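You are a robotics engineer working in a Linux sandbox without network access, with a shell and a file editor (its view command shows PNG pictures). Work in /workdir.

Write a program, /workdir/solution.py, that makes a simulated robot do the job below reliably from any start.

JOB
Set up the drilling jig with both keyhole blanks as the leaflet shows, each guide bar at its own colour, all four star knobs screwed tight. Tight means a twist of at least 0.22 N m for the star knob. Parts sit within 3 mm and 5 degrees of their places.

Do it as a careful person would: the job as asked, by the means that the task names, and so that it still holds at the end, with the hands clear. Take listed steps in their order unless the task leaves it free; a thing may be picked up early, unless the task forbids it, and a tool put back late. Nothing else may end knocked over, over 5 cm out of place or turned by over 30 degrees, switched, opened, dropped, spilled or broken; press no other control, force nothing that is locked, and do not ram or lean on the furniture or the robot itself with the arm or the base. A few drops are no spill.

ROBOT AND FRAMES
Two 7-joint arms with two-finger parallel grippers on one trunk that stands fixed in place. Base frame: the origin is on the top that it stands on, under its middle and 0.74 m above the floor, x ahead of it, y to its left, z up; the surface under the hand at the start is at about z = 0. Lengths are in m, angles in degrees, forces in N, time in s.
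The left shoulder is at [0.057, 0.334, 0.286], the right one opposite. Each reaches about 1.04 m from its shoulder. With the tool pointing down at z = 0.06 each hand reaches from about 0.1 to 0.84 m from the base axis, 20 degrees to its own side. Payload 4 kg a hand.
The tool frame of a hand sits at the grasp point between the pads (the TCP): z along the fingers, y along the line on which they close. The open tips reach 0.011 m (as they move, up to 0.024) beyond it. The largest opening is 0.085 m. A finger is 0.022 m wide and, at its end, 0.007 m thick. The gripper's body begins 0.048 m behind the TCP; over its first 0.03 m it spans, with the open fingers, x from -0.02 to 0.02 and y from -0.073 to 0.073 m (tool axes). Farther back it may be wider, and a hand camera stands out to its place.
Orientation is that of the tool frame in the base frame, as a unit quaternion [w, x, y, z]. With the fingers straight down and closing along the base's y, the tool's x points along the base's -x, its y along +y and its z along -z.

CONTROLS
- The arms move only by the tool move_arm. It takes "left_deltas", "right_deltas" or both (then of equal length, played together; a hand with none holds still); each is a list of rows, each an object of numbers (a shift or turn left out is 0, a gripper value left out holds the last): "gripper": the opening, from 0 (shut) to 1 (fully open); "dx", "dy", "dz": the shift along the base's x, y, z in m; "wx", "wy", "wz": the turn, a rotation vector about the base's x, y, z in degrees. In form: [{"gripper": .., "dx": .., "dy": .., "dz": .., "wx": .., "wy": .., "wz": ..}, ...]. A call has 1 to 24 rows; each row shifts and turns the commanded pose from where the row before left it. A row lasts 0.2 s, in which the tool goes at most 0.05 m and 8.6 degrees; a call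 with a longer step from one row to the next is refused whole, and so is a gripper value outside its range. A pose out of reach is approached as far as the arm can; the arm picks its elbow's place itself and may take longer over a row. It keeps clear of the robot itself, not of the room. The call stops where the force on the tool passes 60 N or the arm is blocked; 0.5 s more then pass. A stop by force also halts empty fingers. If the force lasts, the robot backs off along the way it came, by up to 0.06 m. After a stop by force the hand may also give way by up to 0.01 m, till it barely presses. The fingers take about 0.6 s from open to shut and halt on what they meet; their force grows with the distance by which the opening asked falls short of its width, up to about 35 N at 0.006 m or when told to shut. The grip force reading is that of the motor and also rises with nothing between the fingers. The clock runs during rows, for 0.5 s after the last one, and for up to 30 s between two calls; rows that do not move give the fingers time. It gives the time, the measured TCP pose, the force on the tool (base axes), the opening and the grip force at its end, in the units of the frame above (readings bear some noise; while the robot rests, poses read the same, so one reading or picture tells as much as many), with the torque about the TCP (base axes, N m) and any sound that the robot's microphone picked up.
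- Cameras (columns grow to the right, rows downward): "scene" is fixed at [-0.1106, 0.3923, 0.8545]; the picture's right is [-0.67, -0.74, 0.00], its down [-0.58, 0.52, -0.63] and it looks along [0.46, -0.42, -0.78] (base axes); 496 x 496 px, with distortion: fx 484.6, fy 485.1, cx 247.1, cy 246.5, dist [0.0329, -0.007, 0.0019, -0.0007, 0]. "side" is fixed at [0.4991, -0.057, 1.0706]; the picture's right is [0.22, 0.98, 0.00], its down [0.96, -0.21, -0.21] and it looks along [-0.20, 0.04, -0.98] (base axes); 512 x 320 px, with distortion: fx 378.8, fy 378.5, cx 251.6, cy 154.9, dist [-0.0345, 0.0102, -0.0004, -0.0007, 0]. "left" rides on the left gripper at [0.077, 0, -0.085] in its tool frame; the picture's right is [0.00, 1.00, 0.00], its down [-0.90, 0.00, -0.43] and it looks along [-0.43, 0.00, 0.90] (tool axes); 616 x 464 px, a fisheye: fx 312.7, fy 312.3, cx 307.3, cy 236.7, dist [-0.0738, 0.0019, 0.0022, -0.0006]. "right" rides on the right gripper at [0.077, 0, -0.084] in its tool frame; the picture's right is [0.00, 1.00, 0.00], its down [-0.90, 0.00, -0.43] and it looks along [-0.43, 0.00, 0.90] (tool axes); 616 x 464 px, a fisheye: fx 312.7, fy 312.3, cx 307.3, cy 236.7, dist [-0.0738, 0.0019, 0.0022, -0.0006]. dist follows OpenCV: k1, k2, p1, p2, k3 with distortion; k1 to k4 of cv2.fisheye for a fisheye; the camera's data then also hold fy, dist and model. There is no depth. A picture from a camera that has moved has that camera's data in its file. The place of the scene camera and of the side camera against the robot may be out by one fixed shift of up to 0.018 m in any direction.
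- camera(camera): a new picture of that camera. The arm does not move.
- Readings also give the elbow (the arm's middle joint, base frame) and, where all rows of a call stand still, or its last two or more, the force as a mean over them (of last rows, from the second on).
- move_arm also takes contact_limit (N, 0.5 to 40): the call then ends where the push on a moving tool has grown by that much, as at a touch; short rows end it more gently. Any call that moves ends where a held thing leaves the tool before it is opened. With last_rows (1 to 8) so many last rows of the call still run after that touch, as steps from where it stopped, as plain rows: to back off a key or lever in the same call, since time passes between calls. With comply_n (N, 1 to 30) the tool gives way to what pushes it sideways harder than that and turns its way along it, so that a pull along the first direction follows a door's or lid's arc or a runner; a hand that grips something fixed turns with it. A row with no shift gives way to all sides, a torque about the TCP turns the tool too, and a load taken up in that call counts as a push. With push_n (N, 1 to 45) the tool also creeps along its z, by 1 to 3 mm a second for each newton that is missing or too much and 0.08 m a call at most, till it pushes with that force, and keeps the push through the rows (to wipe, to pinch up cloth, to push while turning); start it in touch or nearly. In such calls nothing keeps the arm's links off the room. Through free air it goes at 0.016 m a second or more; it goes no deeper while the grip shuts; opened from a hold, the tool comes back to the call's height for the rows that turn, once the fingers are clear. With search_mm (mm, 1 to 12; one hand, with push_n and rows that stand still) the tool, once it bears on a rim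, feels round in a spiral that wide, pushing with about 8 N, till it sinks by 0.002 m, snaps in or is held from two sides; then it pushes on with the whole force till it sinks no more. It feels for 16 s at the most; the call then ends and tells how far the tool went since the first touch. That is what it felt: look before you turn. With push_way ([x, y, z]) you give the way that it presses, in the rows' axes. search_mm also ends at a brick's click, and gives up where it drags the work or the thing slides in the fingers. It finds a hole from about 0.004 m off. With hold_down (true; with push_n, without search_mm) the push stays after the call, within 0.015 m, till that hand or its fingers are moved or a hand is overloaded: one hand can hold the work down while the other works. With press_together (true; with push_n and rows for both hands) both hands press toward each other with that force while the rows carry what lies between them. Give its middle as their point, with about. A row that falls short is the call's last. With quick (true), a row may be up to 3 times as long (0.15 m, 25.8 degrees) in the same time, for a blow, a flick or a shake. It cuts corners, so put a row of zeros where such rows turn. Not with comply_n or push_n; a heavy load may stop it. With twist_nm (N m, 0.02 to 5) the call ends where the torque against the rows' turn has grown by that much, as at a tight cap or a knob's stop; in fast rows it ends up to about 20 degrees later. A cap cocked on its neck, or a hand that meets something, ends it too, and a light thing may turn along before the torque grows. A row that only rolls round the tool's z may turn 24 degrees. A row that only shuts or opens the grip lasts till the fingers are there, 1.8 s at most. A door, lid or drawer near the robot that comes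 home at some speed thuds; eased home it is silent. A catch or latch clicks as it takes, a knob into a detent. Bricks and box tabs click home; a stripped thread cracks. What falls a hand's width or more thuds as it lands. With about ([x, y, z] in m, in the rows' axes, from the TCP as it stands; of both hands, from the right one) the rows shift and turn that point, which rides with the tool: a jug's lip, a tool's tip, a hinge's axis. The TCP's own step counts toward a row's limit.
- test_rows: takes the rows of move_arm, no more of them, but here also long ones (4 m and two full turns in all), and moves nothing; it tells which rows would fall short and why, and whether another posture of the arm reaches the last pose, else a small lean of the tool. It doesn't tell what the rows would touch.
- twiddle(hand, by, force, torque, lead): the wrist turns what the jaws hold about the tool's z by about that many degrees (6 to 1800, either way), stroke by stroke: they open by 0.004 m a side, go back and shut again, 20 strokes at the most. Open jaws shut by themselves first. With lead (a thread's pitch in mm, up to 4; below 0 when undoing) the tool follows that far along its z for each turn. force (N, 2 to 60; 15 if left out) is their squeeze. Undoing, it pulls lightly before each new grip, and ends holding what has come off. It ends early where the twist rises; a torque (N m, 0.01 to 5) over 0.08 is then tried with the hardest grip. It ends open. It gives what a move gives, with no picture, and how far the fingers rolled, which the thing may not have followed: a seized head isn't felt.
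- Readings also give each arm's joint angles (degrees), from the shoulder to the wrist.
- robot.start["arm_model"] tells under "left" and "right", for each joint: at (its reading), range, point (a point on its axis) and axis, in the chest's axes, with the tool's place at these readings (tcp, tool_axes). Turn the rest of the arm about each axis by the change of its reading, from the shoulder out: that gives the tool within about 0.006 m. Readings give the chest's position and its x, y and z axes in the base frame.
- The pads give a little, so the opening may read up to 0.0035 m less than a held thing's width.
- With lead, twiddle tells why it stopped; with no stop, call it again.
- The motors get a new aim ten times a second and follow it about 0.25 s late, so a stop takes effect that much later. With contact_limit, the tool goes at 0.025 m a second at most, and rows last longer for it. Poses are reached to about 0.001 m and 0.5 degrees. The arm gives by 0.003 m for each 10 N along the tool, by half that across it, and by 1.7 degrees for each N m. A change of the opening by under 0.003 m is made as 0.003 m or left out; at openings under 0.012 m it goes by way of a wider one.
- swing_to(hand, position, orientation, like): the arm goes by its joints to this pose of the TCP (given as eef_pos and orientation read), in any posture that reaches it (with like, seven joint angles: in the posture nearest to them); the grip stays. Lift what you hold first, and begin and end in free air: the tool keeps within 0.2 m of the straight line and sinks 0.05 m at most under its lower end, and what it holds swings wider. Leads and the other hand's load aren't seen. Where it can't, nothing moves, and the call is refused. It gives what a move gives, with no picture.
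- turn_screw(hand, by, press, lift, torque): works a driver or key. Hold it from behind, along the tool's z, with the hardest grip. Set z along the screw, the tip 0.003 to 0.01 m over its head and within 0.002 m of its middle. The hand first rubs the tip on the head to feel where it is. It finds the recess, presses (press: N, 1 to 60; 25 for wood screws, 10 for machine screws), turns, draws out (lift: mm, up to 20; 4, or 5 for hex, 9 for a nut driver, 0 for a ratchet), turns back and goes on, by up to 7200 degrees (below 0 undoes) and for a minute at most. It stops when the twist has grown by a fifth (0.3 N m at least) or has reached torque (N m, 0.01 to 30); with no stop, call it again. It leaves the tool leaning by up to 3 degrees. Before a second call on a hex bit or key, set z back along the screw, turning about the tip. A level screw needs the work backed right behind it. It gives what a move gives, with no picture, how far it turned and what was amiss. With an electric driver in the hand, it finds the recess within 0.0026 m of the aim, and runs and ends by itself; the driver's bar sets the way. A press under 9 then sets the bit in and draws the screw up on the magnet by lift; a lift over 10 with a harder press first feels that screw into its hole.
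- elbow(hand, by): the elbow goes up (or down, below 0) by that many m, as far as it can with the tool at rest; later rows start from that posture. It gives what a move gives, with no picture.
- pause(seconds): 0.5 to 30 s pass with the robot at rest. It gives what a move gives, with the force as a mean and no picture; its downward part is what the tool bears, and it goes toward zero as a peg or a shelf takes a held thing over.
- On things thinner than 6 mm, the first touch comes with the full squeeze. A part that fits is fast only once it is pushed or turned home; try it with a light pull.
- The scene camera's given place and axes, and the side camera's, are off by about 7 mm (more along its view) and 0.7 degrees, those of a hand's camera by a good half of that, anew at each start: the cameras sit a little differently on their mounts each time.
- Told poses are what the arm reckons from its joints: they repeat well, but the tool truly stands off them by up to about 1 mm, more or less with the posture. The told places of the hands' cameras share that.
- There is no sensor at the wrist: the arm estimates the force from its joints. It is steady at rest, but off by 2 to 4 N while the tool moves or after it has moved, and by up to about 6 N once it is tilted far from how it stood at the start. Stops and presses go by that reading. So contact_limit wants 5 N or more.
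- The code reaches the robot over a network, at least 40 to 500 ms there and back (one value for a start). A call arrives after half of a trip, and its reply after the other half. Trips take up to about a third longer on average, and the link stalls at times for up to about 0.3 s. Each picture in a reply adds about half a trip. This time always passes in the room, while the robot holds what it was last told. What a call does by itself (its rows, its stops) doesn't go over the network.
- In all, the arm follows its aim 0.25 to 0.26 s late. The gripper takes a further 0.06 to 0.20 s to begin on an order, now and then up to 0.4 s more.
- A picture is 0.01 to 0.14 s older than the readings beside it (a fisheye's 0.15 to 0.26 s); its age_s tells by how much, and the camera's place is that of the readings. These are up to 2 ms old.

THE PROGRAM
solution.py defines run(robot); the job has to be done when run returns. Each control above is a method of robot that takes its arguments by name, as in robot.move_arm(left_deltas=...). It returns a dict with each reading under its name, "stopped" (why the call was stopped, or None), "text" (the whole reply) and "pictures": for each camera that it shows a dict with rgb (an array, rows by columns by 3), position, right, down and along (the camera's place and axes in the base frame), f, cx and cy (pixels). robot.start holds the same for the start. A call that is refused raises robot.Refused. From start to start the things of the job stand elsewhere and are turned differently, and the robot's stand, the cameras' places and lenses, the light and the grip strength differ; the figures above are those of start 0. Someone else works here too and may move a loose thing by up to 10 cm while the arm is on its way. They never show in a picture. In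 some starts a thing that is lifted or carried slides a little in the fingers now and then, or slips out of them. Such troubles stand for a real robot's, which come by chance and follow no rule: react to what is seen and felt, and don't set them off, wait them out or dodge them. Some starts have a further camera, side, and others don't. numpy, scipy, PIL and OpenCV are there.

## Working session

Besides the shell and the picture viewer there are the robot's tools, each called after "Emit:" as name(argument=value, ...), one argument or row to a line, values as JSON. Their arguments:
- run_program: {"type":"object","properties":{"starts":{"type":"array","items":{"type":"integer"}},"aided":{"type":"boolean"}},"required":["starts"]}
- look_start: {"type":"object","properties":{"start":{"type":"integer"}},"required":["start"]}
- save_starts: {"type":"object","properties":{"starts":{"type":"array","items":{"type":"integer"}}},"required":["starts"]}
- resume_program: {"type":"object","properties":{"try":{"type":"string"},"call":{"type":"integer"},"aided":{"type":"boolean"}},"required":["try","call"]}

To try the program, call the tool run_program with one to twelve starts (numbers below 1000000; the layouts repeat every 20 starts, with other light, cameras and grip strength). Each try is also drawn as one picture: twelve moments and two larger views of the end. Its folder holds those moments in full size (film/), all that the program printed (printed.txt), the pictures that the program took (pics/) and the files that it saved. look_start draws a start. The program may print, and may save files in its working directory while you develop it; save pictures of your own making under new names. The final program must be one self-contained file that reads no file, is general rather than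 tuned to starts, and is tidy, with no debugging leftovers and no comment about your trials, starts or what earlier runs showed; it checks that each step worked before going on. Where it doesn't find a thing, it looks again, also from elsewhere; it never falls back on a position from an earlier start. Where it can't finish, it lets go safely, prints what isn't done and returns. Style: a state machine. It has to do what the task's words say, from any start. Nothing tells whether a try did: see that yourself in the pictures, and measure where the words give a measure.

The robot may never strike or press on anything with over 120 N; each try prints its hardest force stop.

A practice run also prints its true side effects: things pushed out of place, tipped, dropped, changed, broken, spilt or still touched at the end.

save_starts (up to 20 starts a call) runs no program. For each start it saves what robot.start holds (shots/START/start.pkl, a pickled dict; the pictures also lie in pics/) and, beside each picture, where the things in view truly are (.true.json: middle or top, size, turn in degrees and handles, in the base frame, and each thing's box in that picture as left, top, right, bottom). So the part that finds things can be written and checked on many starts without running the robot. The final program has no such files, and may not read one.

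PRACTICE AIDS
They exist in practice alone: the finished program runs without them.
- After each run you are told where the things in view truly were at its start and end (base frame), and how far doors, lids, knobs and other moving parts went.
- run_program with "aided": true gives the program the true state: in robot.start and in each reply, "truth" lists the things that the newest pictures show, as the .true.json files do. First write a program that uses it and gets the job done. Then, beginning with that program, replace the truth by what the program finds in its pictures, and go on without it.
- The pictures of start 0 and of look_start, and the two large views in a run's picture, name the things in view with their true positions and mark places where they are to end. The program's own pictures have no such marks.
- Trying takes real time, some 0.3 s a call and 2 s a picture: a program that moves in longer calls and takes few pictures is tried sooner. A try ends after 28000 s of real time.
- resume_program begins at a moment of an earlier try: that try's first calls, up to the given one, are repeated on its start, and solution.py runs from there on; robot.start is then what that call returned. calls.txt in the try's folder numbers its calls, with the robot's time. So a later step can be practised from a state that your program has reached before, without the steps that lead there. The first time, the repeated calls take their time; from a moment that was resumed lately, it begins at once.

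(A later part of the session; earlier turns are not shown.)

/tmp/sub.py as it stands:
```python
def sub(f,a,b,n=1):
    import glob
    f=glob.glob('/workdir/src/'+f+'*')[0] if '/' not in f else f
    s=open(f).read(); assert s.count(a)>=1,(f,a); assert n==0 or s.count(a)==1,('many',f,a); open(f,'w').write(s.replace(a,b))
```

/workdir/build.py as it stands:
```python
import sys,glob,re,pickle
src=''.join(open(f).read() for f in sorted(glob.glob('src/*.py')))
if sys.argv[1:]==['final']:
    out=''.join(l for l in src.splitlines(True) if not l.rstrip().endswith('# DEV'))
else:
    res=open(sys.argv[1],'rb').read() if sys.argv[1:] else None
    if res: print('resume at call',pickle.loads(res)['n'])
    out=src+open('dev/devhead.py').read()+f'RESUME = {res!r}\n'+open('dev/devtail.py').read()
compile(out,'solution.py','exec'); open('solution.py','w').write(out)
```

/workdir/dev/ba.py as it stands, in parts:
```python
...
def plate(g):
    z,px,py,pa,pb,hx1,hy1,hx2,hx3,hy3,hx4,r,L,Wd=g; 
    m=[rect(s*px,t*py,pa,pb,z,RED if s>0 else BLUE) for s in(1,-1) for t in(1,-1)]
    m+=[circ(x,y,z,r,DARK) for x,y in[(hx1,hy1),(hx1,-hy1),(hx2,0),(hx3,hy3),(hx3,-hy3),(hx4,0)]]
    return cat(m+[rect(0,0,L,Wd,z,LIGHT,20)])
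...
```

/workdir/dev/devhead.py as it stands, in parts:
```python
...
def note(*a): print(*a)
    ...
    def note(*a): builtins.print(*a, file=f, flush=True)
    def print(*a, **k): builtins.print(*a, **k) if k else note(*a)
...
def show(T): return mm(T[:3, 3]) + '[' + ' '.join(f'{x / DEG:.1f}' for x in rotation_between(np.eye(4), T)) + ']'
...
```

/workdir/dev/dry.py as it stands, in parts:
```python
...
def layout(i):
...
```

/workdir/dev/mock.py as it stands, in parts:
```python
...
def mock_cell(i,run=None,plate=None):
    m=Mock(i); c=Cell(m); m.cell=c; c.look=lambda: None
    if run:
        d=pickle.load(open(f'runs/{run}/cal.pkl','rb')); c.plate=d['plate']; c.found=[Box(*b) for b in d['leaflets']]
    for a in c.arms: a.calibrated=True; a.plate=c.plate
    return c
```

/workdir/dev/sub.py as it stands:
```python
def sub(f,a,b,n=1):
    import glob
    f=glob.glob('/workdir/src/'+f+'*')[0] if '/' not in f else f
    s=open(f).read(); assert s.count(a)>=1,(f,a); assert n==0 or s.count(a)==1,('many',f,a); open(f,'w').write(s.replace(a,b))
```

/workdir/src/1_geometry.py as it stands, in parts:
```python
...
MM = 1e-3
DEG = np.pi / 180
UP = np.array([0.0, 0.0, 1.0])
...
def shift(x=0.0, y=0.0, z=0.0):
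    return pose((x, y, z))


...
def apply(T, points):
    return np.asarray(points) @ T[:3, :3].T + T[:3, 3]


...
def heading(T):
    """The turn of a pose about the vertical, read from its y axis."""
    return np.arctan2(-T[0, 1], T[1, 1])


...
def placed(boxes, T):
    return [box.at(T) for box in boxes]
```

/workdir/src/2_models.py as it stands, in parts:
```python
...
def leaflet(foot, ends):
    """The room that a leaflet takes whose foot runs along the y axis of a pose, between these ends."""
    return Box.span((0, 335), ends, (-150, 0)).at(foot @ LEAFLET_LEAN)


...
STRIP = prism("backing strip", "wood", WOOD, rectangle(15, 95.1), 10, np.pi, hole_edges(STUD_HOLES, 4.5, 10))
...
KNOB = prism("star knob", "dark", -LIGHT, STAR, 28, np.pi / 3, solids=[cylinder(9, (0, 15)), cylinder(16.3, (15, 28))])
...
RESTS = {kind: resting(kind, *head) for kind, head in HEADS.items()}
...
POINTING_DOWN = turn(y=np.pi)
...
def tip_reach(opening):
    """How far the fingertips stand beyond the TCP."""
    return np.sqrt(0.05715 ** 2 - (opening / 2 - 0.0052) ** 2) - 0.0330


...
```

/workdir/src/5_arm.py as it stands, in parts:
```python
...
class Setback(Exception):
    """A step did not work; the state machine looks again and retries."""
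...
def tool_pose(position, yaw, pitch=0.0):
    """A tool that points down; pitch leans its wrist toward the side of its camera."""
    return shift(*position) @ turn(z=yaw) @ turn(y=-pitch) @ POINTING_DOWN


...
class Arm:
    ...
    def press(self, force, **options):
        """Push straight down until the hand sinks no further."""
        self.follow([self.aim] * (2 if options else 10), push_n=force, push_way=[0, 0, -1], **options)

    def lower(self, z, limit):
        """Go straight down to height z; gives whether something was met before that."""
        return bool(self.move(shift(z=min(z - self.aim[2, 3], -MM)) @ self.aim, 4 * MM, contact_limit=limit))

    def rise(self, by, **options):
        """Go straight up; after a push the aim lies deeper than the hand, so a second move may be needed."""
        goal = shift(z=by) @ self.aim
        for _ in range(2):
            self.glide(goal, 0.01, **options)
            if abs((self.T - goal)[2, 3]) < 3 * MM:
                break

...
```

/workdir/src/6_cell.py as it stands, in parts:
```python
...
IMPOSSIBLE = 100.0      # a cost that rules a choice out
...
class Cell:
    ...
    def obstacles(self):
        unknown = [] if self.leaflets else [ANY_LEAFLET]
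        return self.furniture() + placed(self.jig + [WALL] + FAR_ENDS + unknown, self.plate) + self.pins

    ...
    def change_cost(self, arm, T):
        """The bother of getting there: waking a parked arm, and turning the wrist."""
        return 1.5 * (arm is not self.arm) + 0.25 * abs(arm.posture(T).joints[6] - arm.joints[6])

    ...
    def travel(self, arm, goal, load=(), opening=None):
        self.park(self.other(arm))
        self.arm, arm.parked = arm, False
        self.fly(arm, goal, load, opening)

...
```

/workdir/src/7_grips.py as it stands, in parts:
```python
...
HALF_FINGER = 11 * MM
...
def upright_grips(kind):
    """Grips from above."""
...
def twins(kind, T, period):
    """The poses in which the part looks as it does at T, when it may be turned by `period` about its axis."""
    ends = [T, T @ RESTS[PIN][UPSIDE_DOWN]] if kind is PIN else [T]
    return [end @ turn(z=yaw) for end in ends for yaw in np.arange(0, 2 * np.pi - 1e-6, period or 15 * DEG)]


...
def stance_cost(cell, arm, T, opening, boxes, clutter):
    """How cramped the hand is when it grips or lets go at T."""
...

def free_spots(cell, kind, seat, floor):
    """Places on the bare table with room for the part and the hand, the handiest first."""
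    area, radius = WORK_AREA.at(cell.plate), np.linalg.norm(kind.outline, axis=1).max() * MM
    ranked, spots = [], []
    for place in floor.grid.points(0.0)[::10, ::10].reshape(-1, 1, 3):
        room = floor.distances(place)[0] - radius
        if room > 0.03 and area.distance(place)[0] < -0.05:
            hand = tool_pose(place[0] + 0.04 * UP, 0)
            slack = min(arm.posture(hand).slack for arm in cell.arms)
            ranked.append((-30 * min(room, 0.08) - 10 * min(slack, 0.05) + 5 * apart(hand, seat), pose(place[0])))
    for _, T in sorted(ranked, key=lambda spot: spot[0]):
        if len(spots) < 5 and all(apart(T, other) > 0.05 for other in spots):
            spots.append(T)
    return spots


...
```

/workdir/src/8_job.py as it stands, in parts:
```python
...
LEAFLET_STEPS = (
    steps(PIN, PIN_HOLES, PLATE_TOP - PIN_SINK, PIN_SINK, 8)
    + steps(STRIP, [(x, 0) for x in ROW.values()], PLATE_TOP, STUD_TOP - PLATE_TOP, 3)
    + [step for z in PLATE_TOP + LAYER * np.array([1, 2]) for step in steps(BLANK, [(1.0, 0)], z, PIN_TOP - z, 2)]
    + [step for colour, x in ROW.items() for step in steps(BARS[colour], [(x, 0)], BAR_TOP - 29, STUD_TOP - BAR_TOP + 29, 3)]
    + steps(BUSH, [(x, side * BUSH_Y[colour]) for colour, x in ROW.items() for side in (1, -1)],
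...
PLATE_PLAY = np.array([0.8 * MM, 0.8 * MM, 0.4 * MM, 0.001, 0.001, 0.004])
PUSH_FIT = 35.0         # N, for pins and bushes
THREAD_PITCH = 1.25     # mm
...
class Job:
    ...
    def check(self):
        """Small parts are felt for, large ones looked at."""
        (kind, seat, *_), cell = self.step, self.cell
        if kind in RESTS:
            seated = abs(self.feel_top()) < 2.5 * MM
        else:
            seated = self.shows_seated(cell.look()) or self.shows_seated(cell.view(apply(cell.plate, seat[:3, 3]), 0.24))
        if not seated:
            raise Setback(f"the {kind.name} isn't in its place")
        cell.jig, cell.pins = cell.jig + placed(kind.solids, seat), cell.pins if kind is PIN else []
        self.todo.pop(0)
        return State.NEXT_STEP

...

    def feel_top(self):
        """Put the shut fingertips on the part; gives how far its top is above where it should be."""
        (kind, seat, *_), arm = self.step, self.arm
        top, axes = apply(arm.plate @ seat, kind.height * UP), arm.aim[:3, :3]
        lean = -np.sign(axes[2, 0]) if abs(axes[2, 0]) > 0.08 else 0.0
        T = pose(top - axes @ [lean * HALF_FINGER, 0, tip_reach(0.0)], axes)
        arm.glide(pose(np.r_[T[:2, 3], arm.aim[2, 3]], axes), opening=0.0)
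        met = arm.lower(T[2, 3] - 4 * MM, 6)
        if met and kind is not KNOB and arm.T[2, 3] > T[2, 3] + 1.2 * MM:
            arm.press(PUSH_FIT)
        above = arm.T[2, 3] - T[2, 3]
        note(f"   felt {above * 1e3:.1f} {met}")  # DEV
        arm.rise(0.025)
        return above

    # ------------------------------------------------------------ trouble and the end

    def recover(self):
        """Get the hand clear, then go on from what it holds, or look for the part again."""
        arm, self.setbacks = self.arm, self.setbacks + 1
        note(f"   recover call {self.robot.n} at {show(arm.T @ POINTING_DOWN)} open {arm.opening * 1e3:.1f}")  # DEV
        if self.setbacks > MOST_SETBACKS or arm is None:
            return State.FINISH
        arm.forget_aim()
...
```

```bash
cd /workdir && cat > dev/t21.py <<'E'
import sys;sys.path.insert(0,'dev')
from dry import *
i=7
c=mock_cell(i); plate,parts=layout(i); c.plate=plate; c.arm=c.arms[0]
c.leaflets=[leaflet(plate@shift(x),e) for x,e in ((0.226,(-220,220)),(0.212,(-934,-500)))]
for s in LEAFLET_STEPS[:6]: c.jig=c.jig+placed(s.kind.solids,s.seat)
T=parts[STRIP][0]; print(show(T)); boxes=c.obstacles()
for seat in (6,7):
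  rows=[]
  for a in c.arms:
    for g in upright_grips(STRIP):
        k=stance_cost(c,a,T@g.tool,g.width+2*g.gap,boxes,None)
        if k<100:
            p=min(stance_cost(c,a,G@g.tool,g.width+5*MM,boxes,None) for G in twins(STRIP,plate@LEAFLET_STEPS[seat].seat,np.pi))
            rows.append((round(k+g.cost,1),a.name,show(g.tool@POINTING_DOWN),round(p,1)))
  for r in sorted(rows)[:14]: print(r)
  print()
E
python3 dev/t21.py
```

```text
[71.0 -231.0 0.0][0.0 0.0 -89.0]
(np.float64(5.2), 'left', '[-0.0 56.8 26.9][-7.9 -7.9 -89.8]', np.float64(153.0))
(np.float64(6.1), 'left', '[-0.0 45.8 27.7][-23.5 -23.5 -87.8]', np.float64(152.9))
(np.float64(6.1), 'left', '[0.0 45.8 27.7][-23.5 23.5 87.8]', np.float64(152.9))
(np.float64(6.2), 'left', '[-0.0 58.7 27.7][-15.7 -15.7 -89.0]', np.float64(152.9))
(np.float64(6.4), 'left', '[-0.0 43.7 27.7][-15.7 -15.7 -89.0]', np.float64(147.5))
(np.float64(7.3), 'left', '[-0.0 33.8 27.7][-23.5 -23.5 -87.8]', np.float64(107.0))
(np.float64(7.3), 'left', '[0.0 33.8 27.7][-23.5 23.5 87.8]', np.float64(107.0))
(np.float64(7.6), 'left', '[0.0 60.8 27.7][-23.5 23.5 87.8]', np.float64(153.0))
(np.float64(7.7), 'left', '[-0.0 60.8 27.7][-23.5 -23.5 -87.8]', np.float64(153.0))
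(np.float64(7.9), 'left', '[0.0 58.7 27.7][-15.7 15.7 89.0]', np.float64(152.9))

(np.float64(5.2), 'left', '[-0.0 56.8 26.9][-7.9 -7.9 -89.8]', np.float64(146.7))
(np.float64(6.1), 'left', '[-0.0 45.8 27.7][-23.5 -23.5 -87.8]', np.float64(143.9))
(np.float64(6.1), 'left', '[0.0 45.8 27.7][-23.5 23.5 87.8]', np.float64(143.9))
(np.float64(6.2), 'left', '[-0.0 58.7 27.7][-15.7 -15.7 -89.0]', np.float64(146.8))
(np.float64(6.4), 'left', '[-0.0 43.7 27.7][-15.7 -15.7 -89.0]', np.float64(142.2))
(np.float64(7.3), 'left', '[-0.0 33.8 27.7][-23.5 -23.5 -87.8]', np.float64(145.4))
(np.float64(7.3), 'left', '[0.0 33.8 27.7][-23.5 23.5 87.8]', np.float64(145.4))
(np.float64(7.6), 'left', '[0.0 60.8 27.7][-23.5 23.5 87.8]', np.float64(146.8))
(np.float64(7.7), 'left', '[-0.0 60.8 27.7][-23.5 -23.5 -87.8]', np.float64(146.8))
(np.float64(7.9), 'left', '[0.0 58.7 27.7][-15.7 15.7 89.0]', np.float64(147.4))
```

```bash
cd /workdir && python3 - <<'E'
import sys,re;sys.path.insert(0,'dev')
from sub import sub
sub('7','''def free_spots(''','''def touching_plan(cell, place):
    """The best arm, and its tool's pose, for putting the shut fingertips on a place given in the plate's frame."""
    boxes, options = cell.obstacles(), []
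    for arm, yaw, pitch in itertools.product(cell.arms, np.arange(0, 360, 30) * DEG, np.array([0, 8, -8, 18, -18]) * DEG):
        T = tool_pose((0, 0, 0), heading(arm.aim) + yaw, pitch)
        T[:3, 3] = apply(arm.plate, place) - T[:3, :3] @ [np.sign(pitch) * HALF_FINGER, 0, tip_reach(0.0)]
        options.append((abs(pitch) / (4 * DEG) + cell.change_cost(arm, T) + (yaw > 0), arm, T))
    best = IMPOSSIBLE, None, None
    for cost, arm, T in sorted(options, key=lambda option: option[0]):
        if cost < best[0]:
            best = min(best, (cost + stance_cost(cell, arm, T, 0.0, boxes, None), arm, T), key=lambda option: option[0])
    if best[1] is None:
        raise Setback("no hand can feel for the part")
    return best[1:]


def free_spots(''')
s=open('src/8_job.py').read()
a=s.index('    def feel_top(self'); b=s.index('    # ------------------------------------------------------------ trouble')
s=s[:a]+'''    def feel_top(self):
        """Put the shut fingertips on the part and press it home if need be; gives how much too high it stands."""
        kind, seat, *_ = self.step
        arm, T = touching_plan(self.cell, apply(seat, kind.height * UP))
        self.cell.travel(arm, shift(z=0.017) @ T, opening=0.0)
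        met = arm.lower(T[2, 3] - 4 * MM, 6)
        for force in PUSH_FITS if met and kind is not KNOB else ():
            if (arm.T - T)[2, 3] > MM:
                note(f"   high {(arm.T - T)[2, 3] * 1e3:.1f}")  # DEV
                arm.press(force)
        above = (arm.T - T)[2, 3]
        note(f"   felt {above * 1e3:.1f} {met}")  # DEV
        arm.rise(0.025)
        return above

'''+s[b:]
open('src/8_job.py','w').write(s)
sub('8','PUSH_FIT = 35.0         # N, for pins and bushes','PUSH_FITS = 25, 45      # N, for pins and bushes')
sub('8','seated = abs(self.feel_top()) < 2.5 * MM','seated = -2.5 * MM < self.feel_top() < 1.8 * MM')
E
python3 build.py && python3 - <<'E'
import sys;sys.path.insert(0,'/workdir/dev')
import os;os.chdir('/workdir')
from dry import *
for i in (0,6,8):
    c=mock_cell(i); plate,parts=layout(i); c.plate=plate; c.arm=c.arms[0]
    for a in c.arms: a.plate=plate
    c.leaflets=[leaflet(plate@shift(x),e) for x,e in ((0.226,(-220,220)),(0.212,(-934,-500)))]
    o=[]
    for s in LEAFLET_STEPS:
        if s.kind in RESTS:
            t=time.time(); a,T=touching_plan(c,apply(s.seat,s.kind.height*UP)); o.append(f'{a.name[0]}{np.degrees(np.arccos(-T[2,2])):.0f}/{time.time()-t:.1f}')
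        c.jig=c.jig+placed(s.kind.solids,s.seat)
    print(i,*o)
E
```

```text
0 l0/0.0 l0/0.0 l0/0.0 l0/0.0 l0/0.0 l0/0.0 l0/0.0 l0/0.0 l0/0.0 l0/0.0 l0/0.0 l0/0.0 l0/0.0 l0/0.0
6 l0/0.0 l0/0.0 l0/0.0 r0/0.0 r0/0.0 r0/0.0 l0/0.0 l0/0.0 r0/0.0 r0/0.0 l0/0.0 l0/0.0 r0/0.0 r0/0.1
8 l0/0.0 l0/0.0 l0/0.0 l18/0.1 l18/0.1 r0/0.0 l0/0.0 l0/0.0 l8/0.1 r8/0.1 l0/0.0 l0/0.0 l0/0.0 r0/0.0
```

Emit:
run_program(
  starts=[20,21,22,23,24,25,26,27,28,29,30,31],
)

```text
start 20: the program ran to its end; ended at 1926 s after 611 calls; force stops 0; side effects: none; picture: runs/019_start20/film.png
truly, at the start (base frame, m): locating pin middle [0.462, 0.111, 0.028], turned -90.0 degrees; locating pin middle [0.462, 0.075, 0.028], turned -90.0 degrees; locating pin middle [0.462, 0.039, 0.028], turned -90.0 degrees; locating pin middle [0.498, 0.111, 0.028], turned -90.0 degrees; locating pin middle [0.498, 0.075, 0.028], turned -90.0 degrees; locating pin middle [0.498, 0.039, 0.028], turned -90.0 degrees; backing strip middle [0.209, -0.243, 0.005], turned 91.0 degrees; keyhole blank middle [0.3, 0.183, 0.023], turned -90.0 degrees; blue guide bar middle [0.342, -0.25, 0.014], turned -90.0 degrees; drill bush middle [0.414, 0.299, 0.011], turned -158.0 degrees; drill bush middle [0.437, -0.312, 0.011], turned 65.0 degrees; backing strip middle [0.27, -0.265, 0.005], turned -89.0 degrees; keyhole blank middle [0.3, 0.307, 0.023], turned 90.0 degrees; red guide bar middle [0.39, -0.255, 0.014], turned -90.0 degrees; drill bush middle [0.304, -0.213, 0.011], turned -100.0 degrees; drill bush middle [0.561, -0.274, 0.011], turned 125.0 degrees
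truly, at the end (base frame, m): locating pin middle [0.386, -0.067, 0.028], turned -75.0 degrees; locating pin middle [0.387, -0.01, 0.028], turned -89.0 degrees; backing strip middle [0.362, -0.011, 0.023], turned 90.0 degrees; keyhole blank middle [0.316, -0.01, 0.033], turned -90.0 degrees; blue guide bar middle [0.268, -0.01, 0.042], turned -90.0 degrees; drill bush middle [0.362, -0.056, 0.058], turned 156.0 degrees; drill bush middle [0.267, 0.028, 0.058], turned 125.0 degrees; backing strip middle [0.267, -0.009, 0.023], turned -90.0 degrees; keyhole blank middle [0.317, -0.01, 0.042], turned -91.0 degrees; red guide bar middle [0.361, -0.01, 0.042], turned -90.0 degrees; drill bush middle [0.362, 0.034, 0.058], turned -88.0 degrees; drill bush middle [0.268, -0.047, 0.058], turned 175.0 degrees; star knob middle [0.267, -0.092, 0.071], turned -83.0 degrees; star knob middle [0.361, -0.092, 0.071], turned 158.0 degrees; star knob middle [0.361, 0.072, 0.071], turned -22.0 degrees; star knob middle [0.267, 0.072, 0.071], turned 52.0 degrees
left 0 cpu 157

start 21: the program ran to its end; ended at 1404 s after 681 calls; force stops 0; side effects: jig knob is still touched; picture: runs/019_start21/film.png
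truly, at the start (base frame, m): locating pin middle [0.412, 0.161, 0.028], turned -90.0 degrees; locating pin middle [0.412, 0.125, 0.028], turned -90.0 degrees; locating pin middle [0.412, 0.089, 0.028], turned -90.0 degrees; locating pin middle [0.448, 0.161, 0.028], turned -90.0 degrees; locating pin middle [0.448, 0.125, 0.028], turned -90.0 degrees; locating pin middle [0.448, 0.089, 0.028], turned -90.0 degrees; backing strip middle [0.167, -0.192, 0.005], turned -87.0 degrees; keyhole blank middle [0.25, 0.233, 0.023], turned -90.0 degrees; blue guide bar middle [0.29, -0.184, 0.014], turned -83.0 degrees; drill bush middle [0.374, 0.081, 0.011], turned 103.0 degrees; drill bush middle [0.132, -0.003, 0.011], turned -56.0 degrees; backing strip middle [0.226, -0.225, 0.005], turned -87.0 degrees; keyhole blank middle [0.25, 0.357, 0.023], turned 90.0 degrees; red guide bar middle [0.346, -0.213, 0.014], turned -89.0 degrees; drill bush middle [0.38, 0.131, 0.011], turned 118.0 degrees; drill bush middle [0.416, 0.32, 0.011], turned 169.0 degrees
truly, at the end (base frame, m): locating pin middle [0.336, -0.017, 0.028], turned -119.0 degrees; locating pin middle [0.336, 0.04, 0.028], turned -105.0 degrees; locating pin middle [0.336, 0.097, 0.028], turned -104.0 degrees; locating pin middle [0.194, -0.005, 0.028], turned -166.0 degrees; locating pin middle [0.192, 0.04, 0.028], turned -135.0 degrees; locating pin middle [0.194, 0.085, 0.028], turned -105.0 degrees; backing strip middle [0.311, 0.04, 0.023], turned -90.0 degrees; keyhole blank middle [0.266, 0.04, 0.033], turned -90.0 degrees; blue guide bar middle [0.217, 0.041, 0.043], turned -90.0 degrees; drill bush middle [0.311, 0.086, 0.058], turned 106.0 degrees; drill bush middle [0.217, 0.077, 0.058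], turned -55.0 degrees; backing strip middle [0.217, 0.039, 0.023], turned -90.0 degrees; keyhole blank middle [0.266, 0.04, 0.042], turned -90.0 degrees; red guide bar middle [0.311, 0.041, 0.042], turned -90.0 degrees; drill bush middle [0.311, -0.005, 0.058], turned 117.0 degrees; drill bush middle [0.218, 0.003, 0.058], turned 109.0 degrees
left 3 cpu 177

start 22: the program ran to its end; ended at 820 s after 504 calls; force stops 0; side effects: none; picture: runs/019_start22/film.png
truly, at the start (base frame, m): locating pin middle [0.462, 0.211, 0.028], turned -90.0 degrees; locating pin middle [0.462, 0.175, 0.028], turned -90.0 degrees; locating pin middle [0.462, 0.139, 0.028], turned -90.0 degrees; locating pin middle [0.498, 0.211, 0.028], turned -90.0 degrees; locating pin middle [0.498, 0.175, 0.028], turned -90.0 degrees; locating pin middle [0.498, 0.139, 0.028], turned -90.0 degrees; backing strip middle [0.242, -0.192, 0.005], turned 78.0 degrees; keyhole blank middle [0.3, 0.283, 0.023], turned -90.0 degrees; blue guide bar middle [0.326, -0.197, 0.014], turned -78.0 degrees; drill bush middle [0.261, -0.055, 0.011], turned -104.0 degrees; drill bush middle [0.371, -0.036, 0.011], turned -130.0 degrees; backing strip middle [0.075, -0.17, 0.005], turned 132.0 degrees; keyhole blank middle [0.3, 0.407, 0.023], turned 90.0 degrees; red guide bar middle [0.399, -0.158, 0.014], turned -84.0 degrees; drill bush middle [0.171, -0.04, 0.011], turned 67.0 degrees; drill bush middle [0.436, 0.333, 0.011], turned -113.0 degrees
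truly, at the end (base frame, m): locating pin middle [0.386, 0.032, 0.028], turned -118.0 degrees; locating pin middle [0.387, 0.089, 0.028], turned -99.0 degrees; locating pin middle [0.386, 0.148, 0.028], turned -27.0 degrees; locating pin middle [0.244, 0.044, 0.028], turned -135.0 degrees; locating pin middle [0.242, 0.09, 0.028], turned -118.0 degrees; backing strip middle [0.36, 0.09, 0.023], turned 90.0 degrees; keyhole blank middle [0.316, 0.089, 0.033], turned -89.0 degrees; blue guide bar middle [0.326, -0.197, 0.014], turned -78.0 degrees; drill bush middle [0.261, -0.055, 0.011], turned -104.0 degrees; drill bush middle [0.371, -0.036, 0.011], turned -130.0 degrees; backing strip middle [0.267, 0.089, 0.023], turned 90.0 degrees; keyhole blank middle [0.318, 0.087, 0.042], turned -90.0 degrees; red guide bar middle [0.399, -0.158, 0.014], turned -84.0 degrees; drill bush middle [0.171, -0.04, 0.011], turned 67.0 degrees; drill bush middle [0.436, 0.333, 0.011], turned -113.0 degrees; star knob middle [0.495, 0.31, 0.015], turned -95.0 degrees
left 11 cpu 104

start 23: the program ran to its end; ended at 1152 s after 687 calls; force stops 0; side effects: none; picture: runs/019_start23/film.png
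truly, at the start (base frame, m): locating pin middle [0.462, 0.211, 0.028], turned -90.0 degrees; locating pin middle [0.462, 0.175, 0.028], turned -90.0 degrees; locating pin middle [0.462, 0.139, 0.028], turned -90.0 degrees; locating pin middle [0.498, 0.211, 0.028], turned -90.0 degrees; locating pin middle [0.498, 0.175, 0.028], turned -90.0 degrees; locating pin middle [0.498, 0.139, 0.028], turned -90.0 degrees; backing strip middle [0.149, -0.174, 0.005], turned -101.0 degrees; keyhole blank middle [0.3, 0.283, 0.023], turned -90.0 degrees; blue guide bar middle [0.337, -0.148, 0.014], turned -92.0 degrees; drill bush middle [0.439, 0.111, 0.008], turned 91.0 degrees; drill bush middle [0.504, -0.15, 0.011], turned 16.0 degrees; backing strip middle [0.23, -0.176, 0.005], turned -96.0 degrees; keyhole blank middle [0.3, 0.407, 0.023], turned 90.0 degrees; red guide bar middle [0.397, -0.163, 0.014], turned -92.0 degrees; drill bush middle [0.44, -0.055, 0.011], turned -69.0 degrees; drill bush middle [0.439, -0.134, 0.011], turned 101.0 degrees
truly, at the end (base frame, m): locating pin middle [0.387, 0.09, 0.028], turned -104.0 degrees; locating pin middle [0.386, 0.147, 0.028], turned -30.0 degrees; backing strip middle [0.267, 0.09, 0.023], turned -90.0 degrees; keyhole blank middle [0.315, 0.089, 0.033], turned -90.0 degrees; blue guide bar middle [0.267, 0.089, 0.043], turned -90.0 degrees; drill bush middle [0.324, -0.125, 0.008], turned 60.0 degrees; backing strip middle [0.362, 0.09, 0.023], turned -90.0 degrees; keyhole blank middle [0.317, 0.09, 0.042], turned -90.0 degrees; red guide bar middle [0.361, 0.09, 0.043], turned -90.0 degrees; drill bush middle [0.361, 0.044, 0.058], turned -68.0 degrees; drill bush middle [0.362, 0.135, 0.058], turned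 113.0 degrees; star knob middle [0.419, 0.322, 0.015], turned -144.0 degrees; star knob middle [0.511, -0.096, 0.015], turned 156.0 degrees; star knob middle [0.482, 0.396, 0.015], turned 41.0 degrees; star knob middle [0.597, -0.237, 0.015], turned 65.0 degrees; pale slat middle [0.23, -0.53, 0.008], turned -90.0 degrees
left 5 cpu 155

start 24: the program ran to its end; ended at 1360 s after 671 calls; force stops 0; side effects: jig knob is still touched; picture: runs/019_start24/film.png
truly, at the start (base frame, m): locating pin middle [0.412, 0.111, 0.028], turned -90.0 degrees; locating pin middle [0.412, 0.075, 0.028], turned -90.0 degrees; locating pin middle [0.412, 0.039, 0.028], turned -90.0 degrees; locating pin middle [0.448, 0.111, 0.028], turned -90.0 degrees; locating pin middle [0.448, 0.075, 0.028], turned -90.0 degrees; locating pin middle [0.448, 0.039, 0.028], turned -90.0 degrees; backing strip middle [0.02, -0.233, 0.005], turned 177.0 degrees; keyhole blank middle [0.25, 0.183, 0.023], turned -90.0 degrees; blue guide bar middle [0.282, -0.233, 0.014], turned -91.0 degrees; drill bush middle [0.459, 0.211, 0.011], turned 148.0 degrees; drill bush middle [0.124, -0.143, 0.011], turned -24.0 degrees; backing strip middle [0.16, -0.28, 0.005], turned -96.0 degrees; keyhole blank middle [0.25, 0.307, 0.023], turned 90.0 degrees; red guide bar middle [0.373, -0.369, 0.014], turned -68.0 degrees; drill bush middle [0.427, 0.166, 0.011], turned 105.0 degrees; drill bush middle [0.451, 0.004, 0.011], turned -113.0 degrees
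truly, at the end (base frame, m): locating pin middle [0.336, -0.067, 0.028], turned -105.0 degrees; locating pin middle [0.336, -0.01, 0.028], turned -91.0 degrees; locating pin middle [0.336, 0.047, 0.028], turned -60.0 degrees; locating pin middle [0.194, -0.055, 0.028], turned -74.0 degrees; locating pin middle [0.193, -0.01, 0.028], turned -74.0 degrees; locating pin middle [0.194, 0.035, 0.028], turned -60.0 degrees; backing strip middle [0.217, -0.01, 0.023], turned -90.0 degrees; keyhole blank middle [0.266, -0.011, 0.033], turned -90.0 degrees; blue guide bar middle [0.218, -0.01, 0.043], turned -90.0 degrees; drill bush middle [0.218, -0.047, 0.058], turned 103.0 degrees; drill bush middle [0.311, 0.035, 0.058], turned 14.0 degrees; backing strip middle [0.312, -0.01, 0.023], turned -90.0 degrees; keyhole blank middle [0.266, -0.01, 0.042], turned -90.0 degrees; red guide bar middle [0.311, -0.01, 0.042], turned -89.0 degrees; drill bush middle [0.217, 0.028, 0.058], turned 60.0 degrees; drill bush middle [0.312, -0.056, 0.058], turned -127.0 degrees
left 3 cpu 174

start 25: the program ran to its end; ended at 1543 s after 681 calls; force stops 0; side effects: jig knob is still touched; picture: runs/019_start25/film.png
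truly, at the start (base frame, m): locating pin middle [0.462, 0.211, 0.028], turned -90.0 degrees; locating pin middle [0.462, 0.175, 0.028], turned -90.0 degrees; locating pin middle [0.462, 0.139, 0.028], turned -90.0 degrees; locating pin middle [0.498, 0.211, 0.028], turned -90.0 degrees; locating pin middle [0.498, 0.175, 0.028], turned -90.0 degrees; locating pin middle [0.498, 0.139, 0.028], turned -90.0 degrees; backing strip middle [0.157, -0.179, 0.005], turned -25.0 degrees; keyhole blank middle [0.3, 0.283, 0.023], turned -90.0 degrees; blue guide bar middle [0.34, -0.17, 0.014], turned -95.0 degrees; drill bush middle [0.44, -0.192, 0.011], turned -49.0 degrees; drill bush middle [0.138, -0.004, 0.011], turned 140.0 degrees; backing strip middle [0.282, -0.15, 0.005], turned -90.0 degrees; keyhole blank middle [0.3, 0.407, 0.023], turned 90.0 degrees; red guide bar middle [0.396, -0.161, 0.014], turned -91.0 degrees; drill bush middle [0.44, 0.349, 0.011], turned 31.0 degrees; drill bush middle [0.424, 0.191, 0.011], turned 49.0 degrees
truly, at the end (base frame, m): locating pin middle [0.386, 0.033, 0.028], turned -120.0 degrees; locating pin middle [0.386, 0.09, 0.028], turned -105.0 degrees; locating pin middle [0.386, 0.147, 0.028], turned -90.0 degrees; locating pin middle [0.244, 0.045, 0.028], turned -105.0 degrees; locating pin middle [0.243, 0.09, 0.028], turned -120.0 degrees; locating pin middle [0.244, 0.135, 0.028], turned -120.0 degrees; backing strip middle [0.267, 0.09, 0.023], turned 90.0 degrees; keyhole blank middle [0.315, 0.09, 0.033], turned -90.0 degrees; blue guide bar middle [0.266, 0.091, 0.043], turned -90.0 degrees; drill bush middle [0.362, 0.044, 0.058], turned -52.0 degrees; drill bush middle [0.267, 0.128, 0.058], turned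 167.0 degrees; backing strip middle [0.361, 0.09, 0.023], turned -90.0 degrees; keyhole blank middle [0.316, 0.09, 0.042], turned -91.0 degrees; red guide bar middle [0.362, 0.09, 0.042], turned -90.0 degrees; drill bush middle [0.266, 0.054, 0.058], turned -29.0 degrees; drill bush middle [0.361, 0.135, 0.058], turned 32.0 degrees
left 2 cpu 174

start 26: the program ran to its end; ended at 559 s after 341 calls; force stops 0; side effects: none; picture: runs/019_start26/film.png
truly, at the start (base frame, m): locating pin middle [0.405, 0.105, 0.028], turned -135.0 degrees; locating pin middle [0.38, 0.08, 0.028], turned -135.0 degrees; locating pin middle [0.354, 0.054, 0.028], turned -135.0 degrees; locating pin middle [0.431, 0.08, 0.028], turned -135.0 degrees; locating pin middle [0.405, 0.054, 0.028], turned -135.0 degrees; locating pin middle [0.38, 0.029, 0.028], turned -135.0 degrees; backing strip middle [-0.052, 0.198, 0.005], turned -164.0 degrees; keyhole blank middle [0.342, 0.271, 0.023], turned -135.0 degrees; blue guide bar middle [0.052, -0.094, 0.014], turned -137.0 degrees; drill bush middle [0.387, 0.161, 0.011], turned -12.0 degrees; drill bush middle [0.181, -0.165, 0.011], turned 158.0 degrees; backing strip middle [-0.014, 0.098, 0.005], turned -137.0 degrees; keyhole blank middle [0.429, 0.358, 0.023], turned 45.0 degrees; red guide bar middle [0.11, -0.115, 0.014], turned -142.0 degrees; drill bush middle [0.496, 0.119, 0.011], turned -71.0 degrees; drill bush middle [0.351, 0.018, 0.011], turned 152.0 degrees
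truly, at the end (base frame, m): locating pin middle [0.197, 0.206, 0.028], turned -106.0 degrees; locating pin middle [0.395, 0.095, 0.023], turned 133.0 degrees; locating pin middle [0.354, 0.054, 0.028], turned -135.0 degrees; locating pin middle [0.306, 0.114, 0.028], turned -107.0 degrees; locating pin middle [0.265, 0.074, 0.028], turned -150.0 degrees; locating pin middle [0.225, 0.033, 0.028], turned -150.0 degrees; backing strip middle [-0.052, 0.198, 0.005], turned -164.0 degrees; keyhole blank middle [0.342, 0.271, 0.023], turned -135.0 degrees; blue guide bar middle [0.052, -0.094, 0.014], turned -137.0 degrees; drill bush middle [0.387, 0.161, 0.011], turned -12.0 degrees; drill bush middle [0.181, -0.165, 0.011], turned 158.0 degrees; backing strip middle [-0.014, 0.098, 0.005], turned -137.0 degrees; keyhole blank middle [0.429, 0.358, 0.023], turned 45.0 degrees; red guide bar middle [0.11, -0.115, 0.014], turned -142.0 degrees; drill bush middle [0.496, 0.119, 0.011], turned -71.0 degrees; drill bush middle [0.351, 0.018, 0.011], turned 152.0 degrees
left 16 cpu 81

start 27: the program ran to its end; ended at 1571 s after 776 calls; force stops 0; side effects: none; picture: runs/019_start27/film.png
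truly, at the start (base frame, m): locating pin middle [0.462, 0.011, 0.028], turned -90.0 degrees; locating pin middle [0.462, -0.025, 0.028], turned -90.0 degrees; locating pin middle [0.462, -0.061, 0.028], turned -90.0 degrees; locating pin middle [0.498, 0.011, 0.028], turned -90.0 degrees; locating pin middle [0.498, -0.025, 0.028], turned -90.0 degrees; locating pin middle [0.498, -0.061, 0.028], turned -90.0 degrees; backing strip middle [0.071, -0.231, 0.005], turned -179.0 degrees; keyhole blank middle [0.3, 0.083, 0.023], turned -90.0 degrees; blue guide bar middle [0.333, -0.345, 0.014], turned -91.0 degrees; drill bush middle [0.409, 0.054, 0.011], turned -124.0 degrees; drill bush middle [0.379, -0.462, 0.011], turned -28.0 degrees; backing strip middle [0.238, -0.384, 0.005], turned -72.0 degrees; keyhole blank middle [0.3, 0.207, 0.023], turned 90.0 degrees; red guide bar middle [0.391, -0.331, 0.014], turned -90.0 degrees; drill bush middle [0.514, -0.252, 0.008], turned -1.0 degrees; drill bush middle [0.177, -0.089, 0.011], turned 72.0 degrees
truly, at the end (base frame, m): locating pin middle [0.387, -0.168, 0.028], turned -76.0 degrees; locating pin middle [0.386, -0.11, 0.028], turned -90.0 degrees; locating pin middle [0.386, -0.053, 0.028], turned -91.0 degrees; locating pin middle [0.244, -0.155, 0.028], turned -75.0 degrees; locating pin middle [0.242, -0.11, 0.028], turned -75.0 degrees; locating pin middle [0.244, -0.065, 0.028], turned -60.0 degrees; backing strip middle [0.362, -0.11, 0.023], turned 90.0 degrees; keyhole blank middle [0.315, -0.111, 0.033], turned -90.0 degrees; blue guide bar middle [0.267, -0.11, 0.043], turned -90.0 degrees; drill bush middle [0.361, -0.156, 0.058], turned -138.0 degrees; drill bush middle [0.379, -0.462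, 0.011], turned -28.0 degrees; backing strip middle [0.268, -0.11, 0.023], turned -90.0 degrees; keyhole blank middle [0.316, -0.112, 0.042], turned -90.0 degrees; red guide bar middle [0.361, -0.11, 0.043], turned -90.0 degrees; drill bush middle [0.514, -0.252, 0.008], turned -1.0 degrees; drill bush middle [0.361, -0.065, 0.058], turned 91.0 degrees
left 6 cpu 428

start 28: the program ran to its end; ended at 2152 s after 754 calls; force stops 0; side effects: none; picture: runs/019_start28/film.png
truly, at the start (base frame, m): locating pin middle [0.462, 0.511, 0.028], turned -90.0 degrees; locating pin middle [0.462, 0.475, 0.028], turned -90.0 degrees; locating pin middle [0.462, 0.439, 0.028], turned -90.0 degrees; locating pin middle [0.498, 0.511, 0.028], turned -90.0 degrees; locating pin middle [0.498, 0.475, 0.028], turned -90.0 degrees; locating pin middle [0.498, 0.439, 0.028], turned -90.0 degrees; backing strip middle [0.086, 0.162, 0.005], turned 66.0 degrees; keyhole blank middle [0.3, 0.583, 0.023], turned -90.0 degrees; blue guide bar middle [0.337, 0.135, 0.014], turned -93.0 degrees; drill bush middle [0.159, 0.32, 0.011], turned 3.0 degrees; drill bush middle [0.179, 0.275, 0.011], turned 31.0 degrees; backing strip middle [0.272, 0.162, 0.005], turned -87.0 degrees; keyhole blank middle [0.3, 0.707, 0.023], turned 90.0 degrees; red guide bar middle [0.386, 0.163, 0.014], turned -93.0 degrees; drill bush middle [0.572, 0.061, 0.011], turned 174.0 degrees; drill bush middle [0.423, 0.372, 0.011], turned -22.0 degrees
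truly, at the end (base frame, m): locating pin middle [0.386, 0.333, 0.028], turned -120.0 degrees; locating pin middle [0.244, 0.346, 0.028], turned -135.0 degrees; locating pin middle [0.242, 0.39, 0.028], turned -120.0 degrees; backing strip middle [0.267, 0.39, 0.023], turned 90.0 degrees; keyhole blank middle [0.315, 0.39, 0.033], turned -90.0 degrees; blue guide bar middle [0.267, 0.39, 0.042], turned -90.0 degrees; drill bush middle [0.268, 0.427, 0.058], turned -70.0 degrees; drill bush middle [0.361, 0.346, 0.058], turned 17.0 degrees; backing strip middle [0.361, 0.391, 0.023], turned -90.0 degrees; keyhole blank middle [0.315, 0.391, 0.042], turned -90.0 degrees; red guide bar middle [0.361, 0.39, 0.042], turned -90.0 degrees; drill bush middle [0.267, 0.353, 0.058], turned 66.0 degrees; drill bush middle [0.361, 0.435, 0.058], turned -1.0 degrees; star knob middle [0.267, 0.472, 0.071], turned 27.0 degrees; star knob middle [0.361, 0.472, 0.071], turned -101.0 degrees; star knob middle [0.267, 0.308, 0.078], turned -40.0 degrees
left 1 cpu 192

start 29: the program ran to its end; ended at 1866 s after 609 calls; force stops 0; side effects: none; picture: runs/019_start29/film.png
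truly, at the start (base frame, m): locating pin middle [0.462, 0.111, 0.028], turned -90.0 degrees; locating pin middle [0.462, 0.075, 0.028], turned -90.0 degrees; locating pin middle [0.462, 0.039, 0.028], turned -90.0 degrees; locating pin middle [0.498, 0.111, 0.028], turned -90.0 degrees; locating pin middle [0.498, 0.075, 0.028], turned -90.0 degrees; locating pin middle [0.498, 0.039, 0.028], turned -90.0 degrees; backing strip middle [0.112, -0.199, 0.005], turned -167.0 degrees; keyhole blank middle [0.3, 0.183, 0.023], turned -90.0 degrees; blue guide bar middle [0.335, -0.337, 0.014], turned 93.0 degrees; drill bush middle [0.181, 0.014, 0.011], turned -47.0 degrees; drill bush middle [0.428, -0.382, 0.011], turned 135.0 degrees; backing strip middle [0.26, -0.268, 0.005], turned -100.0 degrees; keyhole blank middle [0.3, 0.307, 0.023], turned 90.0 degrees; red guide bar middle [0.385, -0.274, 0.014], turned -90.0 degrees; drill bush middle [0.432, -0.068, 0.011], turned -91.0 degrees; drill bush middle [0.2, -0.03, 0.011], turned 50.0 degrees
truly, at the end (base frame, m): locating pin middle [0.386, -0.067, 0.028], turned -75.0 degrees; locating pin middle [0.386, -0.01, 0.028], turned -90.0 degrees; locating pin middle [0.386, 0.047, 0.028], turned -120.0 degrees; locating pin middle [0.244, -0.054, 0.028], turned -120.0 degrees; locating pin middle [0.243, -0.01, 0.028], turned -74.0 degrees; locating pin middle [0.244, 0.035, 0.028], turned -60.0 degrees; backing strip middle [0.362, -0.009, 0.023], turned -90.0 degrees; keyhole blank middle [0.316, -0.009, 0.033], turned -90.0 degrees; blue guide bar middle [0.268, -0.01, 0.042], turned 90.0 degrees; drill bush middle [0.267, 0.027, 0.058], turned -63.0 degrees; drill bush middle [0.268, -0.047, 0.058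], turned -165.0 degrees; backing strip middle [0.267, -0.01, 0.023], turned -90.0 degrees; keyhole blank middle [0.317, -0.009, 0.042], turned -90.0 degrees; red guide bar middle [0.362, -0.01, 0.042], turned -90.0 degrees; drill bush middle [0.362, 0.036, 0.058], turned -77.0 degrees; drill bush middle [0.362, -0.055, 0.058], turned 33.0 degrees
left 0 cpu 157

start 30: the program ran to its end; ended at 2201 s after 864 calls; force stops 0; side effects: none; picture: runs/019_start30/film.png
truly, at the start (base frame, m): locating pin middle [0.462, 0.211, 0.028], turned -90.0 degrees; locating pin middle [0.462, 0.175, 0.028], turned -90.0 degrees; locating pin middle [0.462, 0.139, 0.028], turned -90.0 degrees; locating pin middle [0.498, 0.211, 0.028], turned -90.0 degrees; locating pin middle [0.498, 0.175, 0.028], turned -90.0 degrees; locating pin middle [0.498, 0.139, 0.028], turned -90.0 degrees; backing strip middle [0.066, -0.148, 0.005], turned -128.0 degrees; keyhole blank middle [0.3, 0.283, 0.023], turned -90.0 degrees; blue guide bar middle [0.342, -0.15, 0.014], turned -90.0 degrees; drill bush middle [0.409, -0.321, 0.011], turned 175.0 degrees; drill bush middle [0.189, 0.16, 0.011], turned -145.0 degrees; backing strip middle [0.243, -0.173, 0.005], turned -65.0 degrees; keyhole blank middle [0.3, 0.407, 0.023], turned 90.0 degrees; red guide bar middle [0.398, -0.186, 0.014], turned -80.0 degrees; drill bush middle [0.333, -0.028, 0.011], turned -146.0 degrees; drill bush middle [0.427, 0.194, 0.011], turned 173.0 degrees
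truly, at the end (base frame, m): locating pin middle [0.244, 0.134, 0.028], turned -120.0 degrees; locating pin middle [0.386, 0.09, 0.028], turned -104.0 degrees; locating pin middle [0.386, 0.147, 0.028], turned -29.0 degrees; locating pin middle [0.386, 0.033, 0.028], turned -121.0 degrees; locating pin middle [0.244, 0.045, 0.028], turned -119.0 degrees; locating pin middle [0.242, 0.09, 0.028], turned -119.0 degrees; backing strip middle [0.267, 0.089, 0.023], turned -90.0 degrees; keyhole blank middle [0.316, 0.091, 0.033], turned -90.0 degrees; blue guide bar middle [0.267, 0.09, 0.042], turned -90.0 degrees; drill bush middle [0.267, 0.054, 0.058], turned -123.0 degrees; drill bush middle [0.36, 0.045, 0.058], turned -179.0 degrees; backing strip middle [0.361, 0.09, 0.023], turned -90.0 degrees; keyhole blank middle [0.316, 0.09, 0.042], turned -90.0 degrees; red guide bar middle [0.361, 0.09, 0.042], turned -90.0 degrees; drill bush middle [0.266, 0.127, 0.058], turned -131.0 degrees; drill bush middle [0.361, 0.135, 0.058], turned 158.0 degrees
left 1 cpu 217

start 31: the program ran to its end; ended at 1161 s after 658 calls; force stops 0; side effects: jig knob is still touched; picture: runs/019_start31/film.png
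truly, at the start (base frame, m): locating pin middle [0.462, 0.111, 0.028], turned -90.0 degrees; locating pin middle [0.462, 0.075, 0.028], turned -90.0 degrees; locating pin middle [0.462, 0.039, 0.028], turned -90.0 degrees; locating pin middle [0.498, 0.111, 0.028], turned -90.0 degrees; locating pin middle [0.498, 0.075, 0.028], turned -90.0 degrees; locating pin middle [0.498, 0.039, 0.028], turned -90.0 degrees; backing strip middle [0.175, -0.31, 0.005], turned -86.0 degrees; keyhole blank middle [0.3, 0.183, 0.023], turned -90.0 degrees; blue guide bar middle [0.34, -0.29, 0.014], turned -82.0 degrees; drill bush middle [0.42, 0.236, 0.011], turned 105.0 degrees; drill bush middle [0.425, -0.034, 0.011], turned 14.0 degrees; backing strip middle [0.275, -0.283, 0.005], turned -86.0 degrees; keyhole blank middle [0.3, 0.307, 0.023], turned 90.0 degrees; red guide bar middle [0.407, -0.253, 0.014], turned -89.0 degrees; drill bush middle [0.167, -0.178, 0.011], turned 111.0 degrees; drill bush middle [0.558, -0.227, 0.011], turned 152.0 degrees
truly, at the end (base frame, m): locating pin middle [0.244, -0.055, 0.028], turned -119.0 degrees; locating pin middle [0.242, -0.01, 0.028], turned -74.0 degrees; locating pin middle [0.244, 0.034, 0.028], turned -60.0 degrees; backing strip middle [0.361, -0.011, 0.023], turned -90.0 degrees; keyhole blank middle [0.317, -0.01, 0.033], turned -90.0 degrees; blue guide bar middle [0.267, -0.01, 0.043], turned -90.0 degrees; drill bush middle [0.268, 0.027, 0.058], turned 59.0 degrees; drill bush middle [0.361, 0.034, 0.058], turned 29.0 degrees; backing strip middle [0.267, -0.01, 0.023], turned -89.0 degrees; keyhole blank middle [0.317, -0.01, 0.042], turned -90.0 degrees; red guide bar middle [0.361, -0.011, 0.043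], turned -90.0 degrees; drill bush middle [0.362, -0.056, 0.058], turned -177.0 degrees; drill bush middle [0.268, -0.047, 0.058], turned -164.0 degrees; star knob middle [0.361, 0.072, 0.079], turned -10.0 degrees; star knob middle [0.466, -0.179, 0.015], turned -137.0 degrees; star knob middle [0.508, 0.303, 0.015], turned -107.0 degrees
left 4 cpu 189
```

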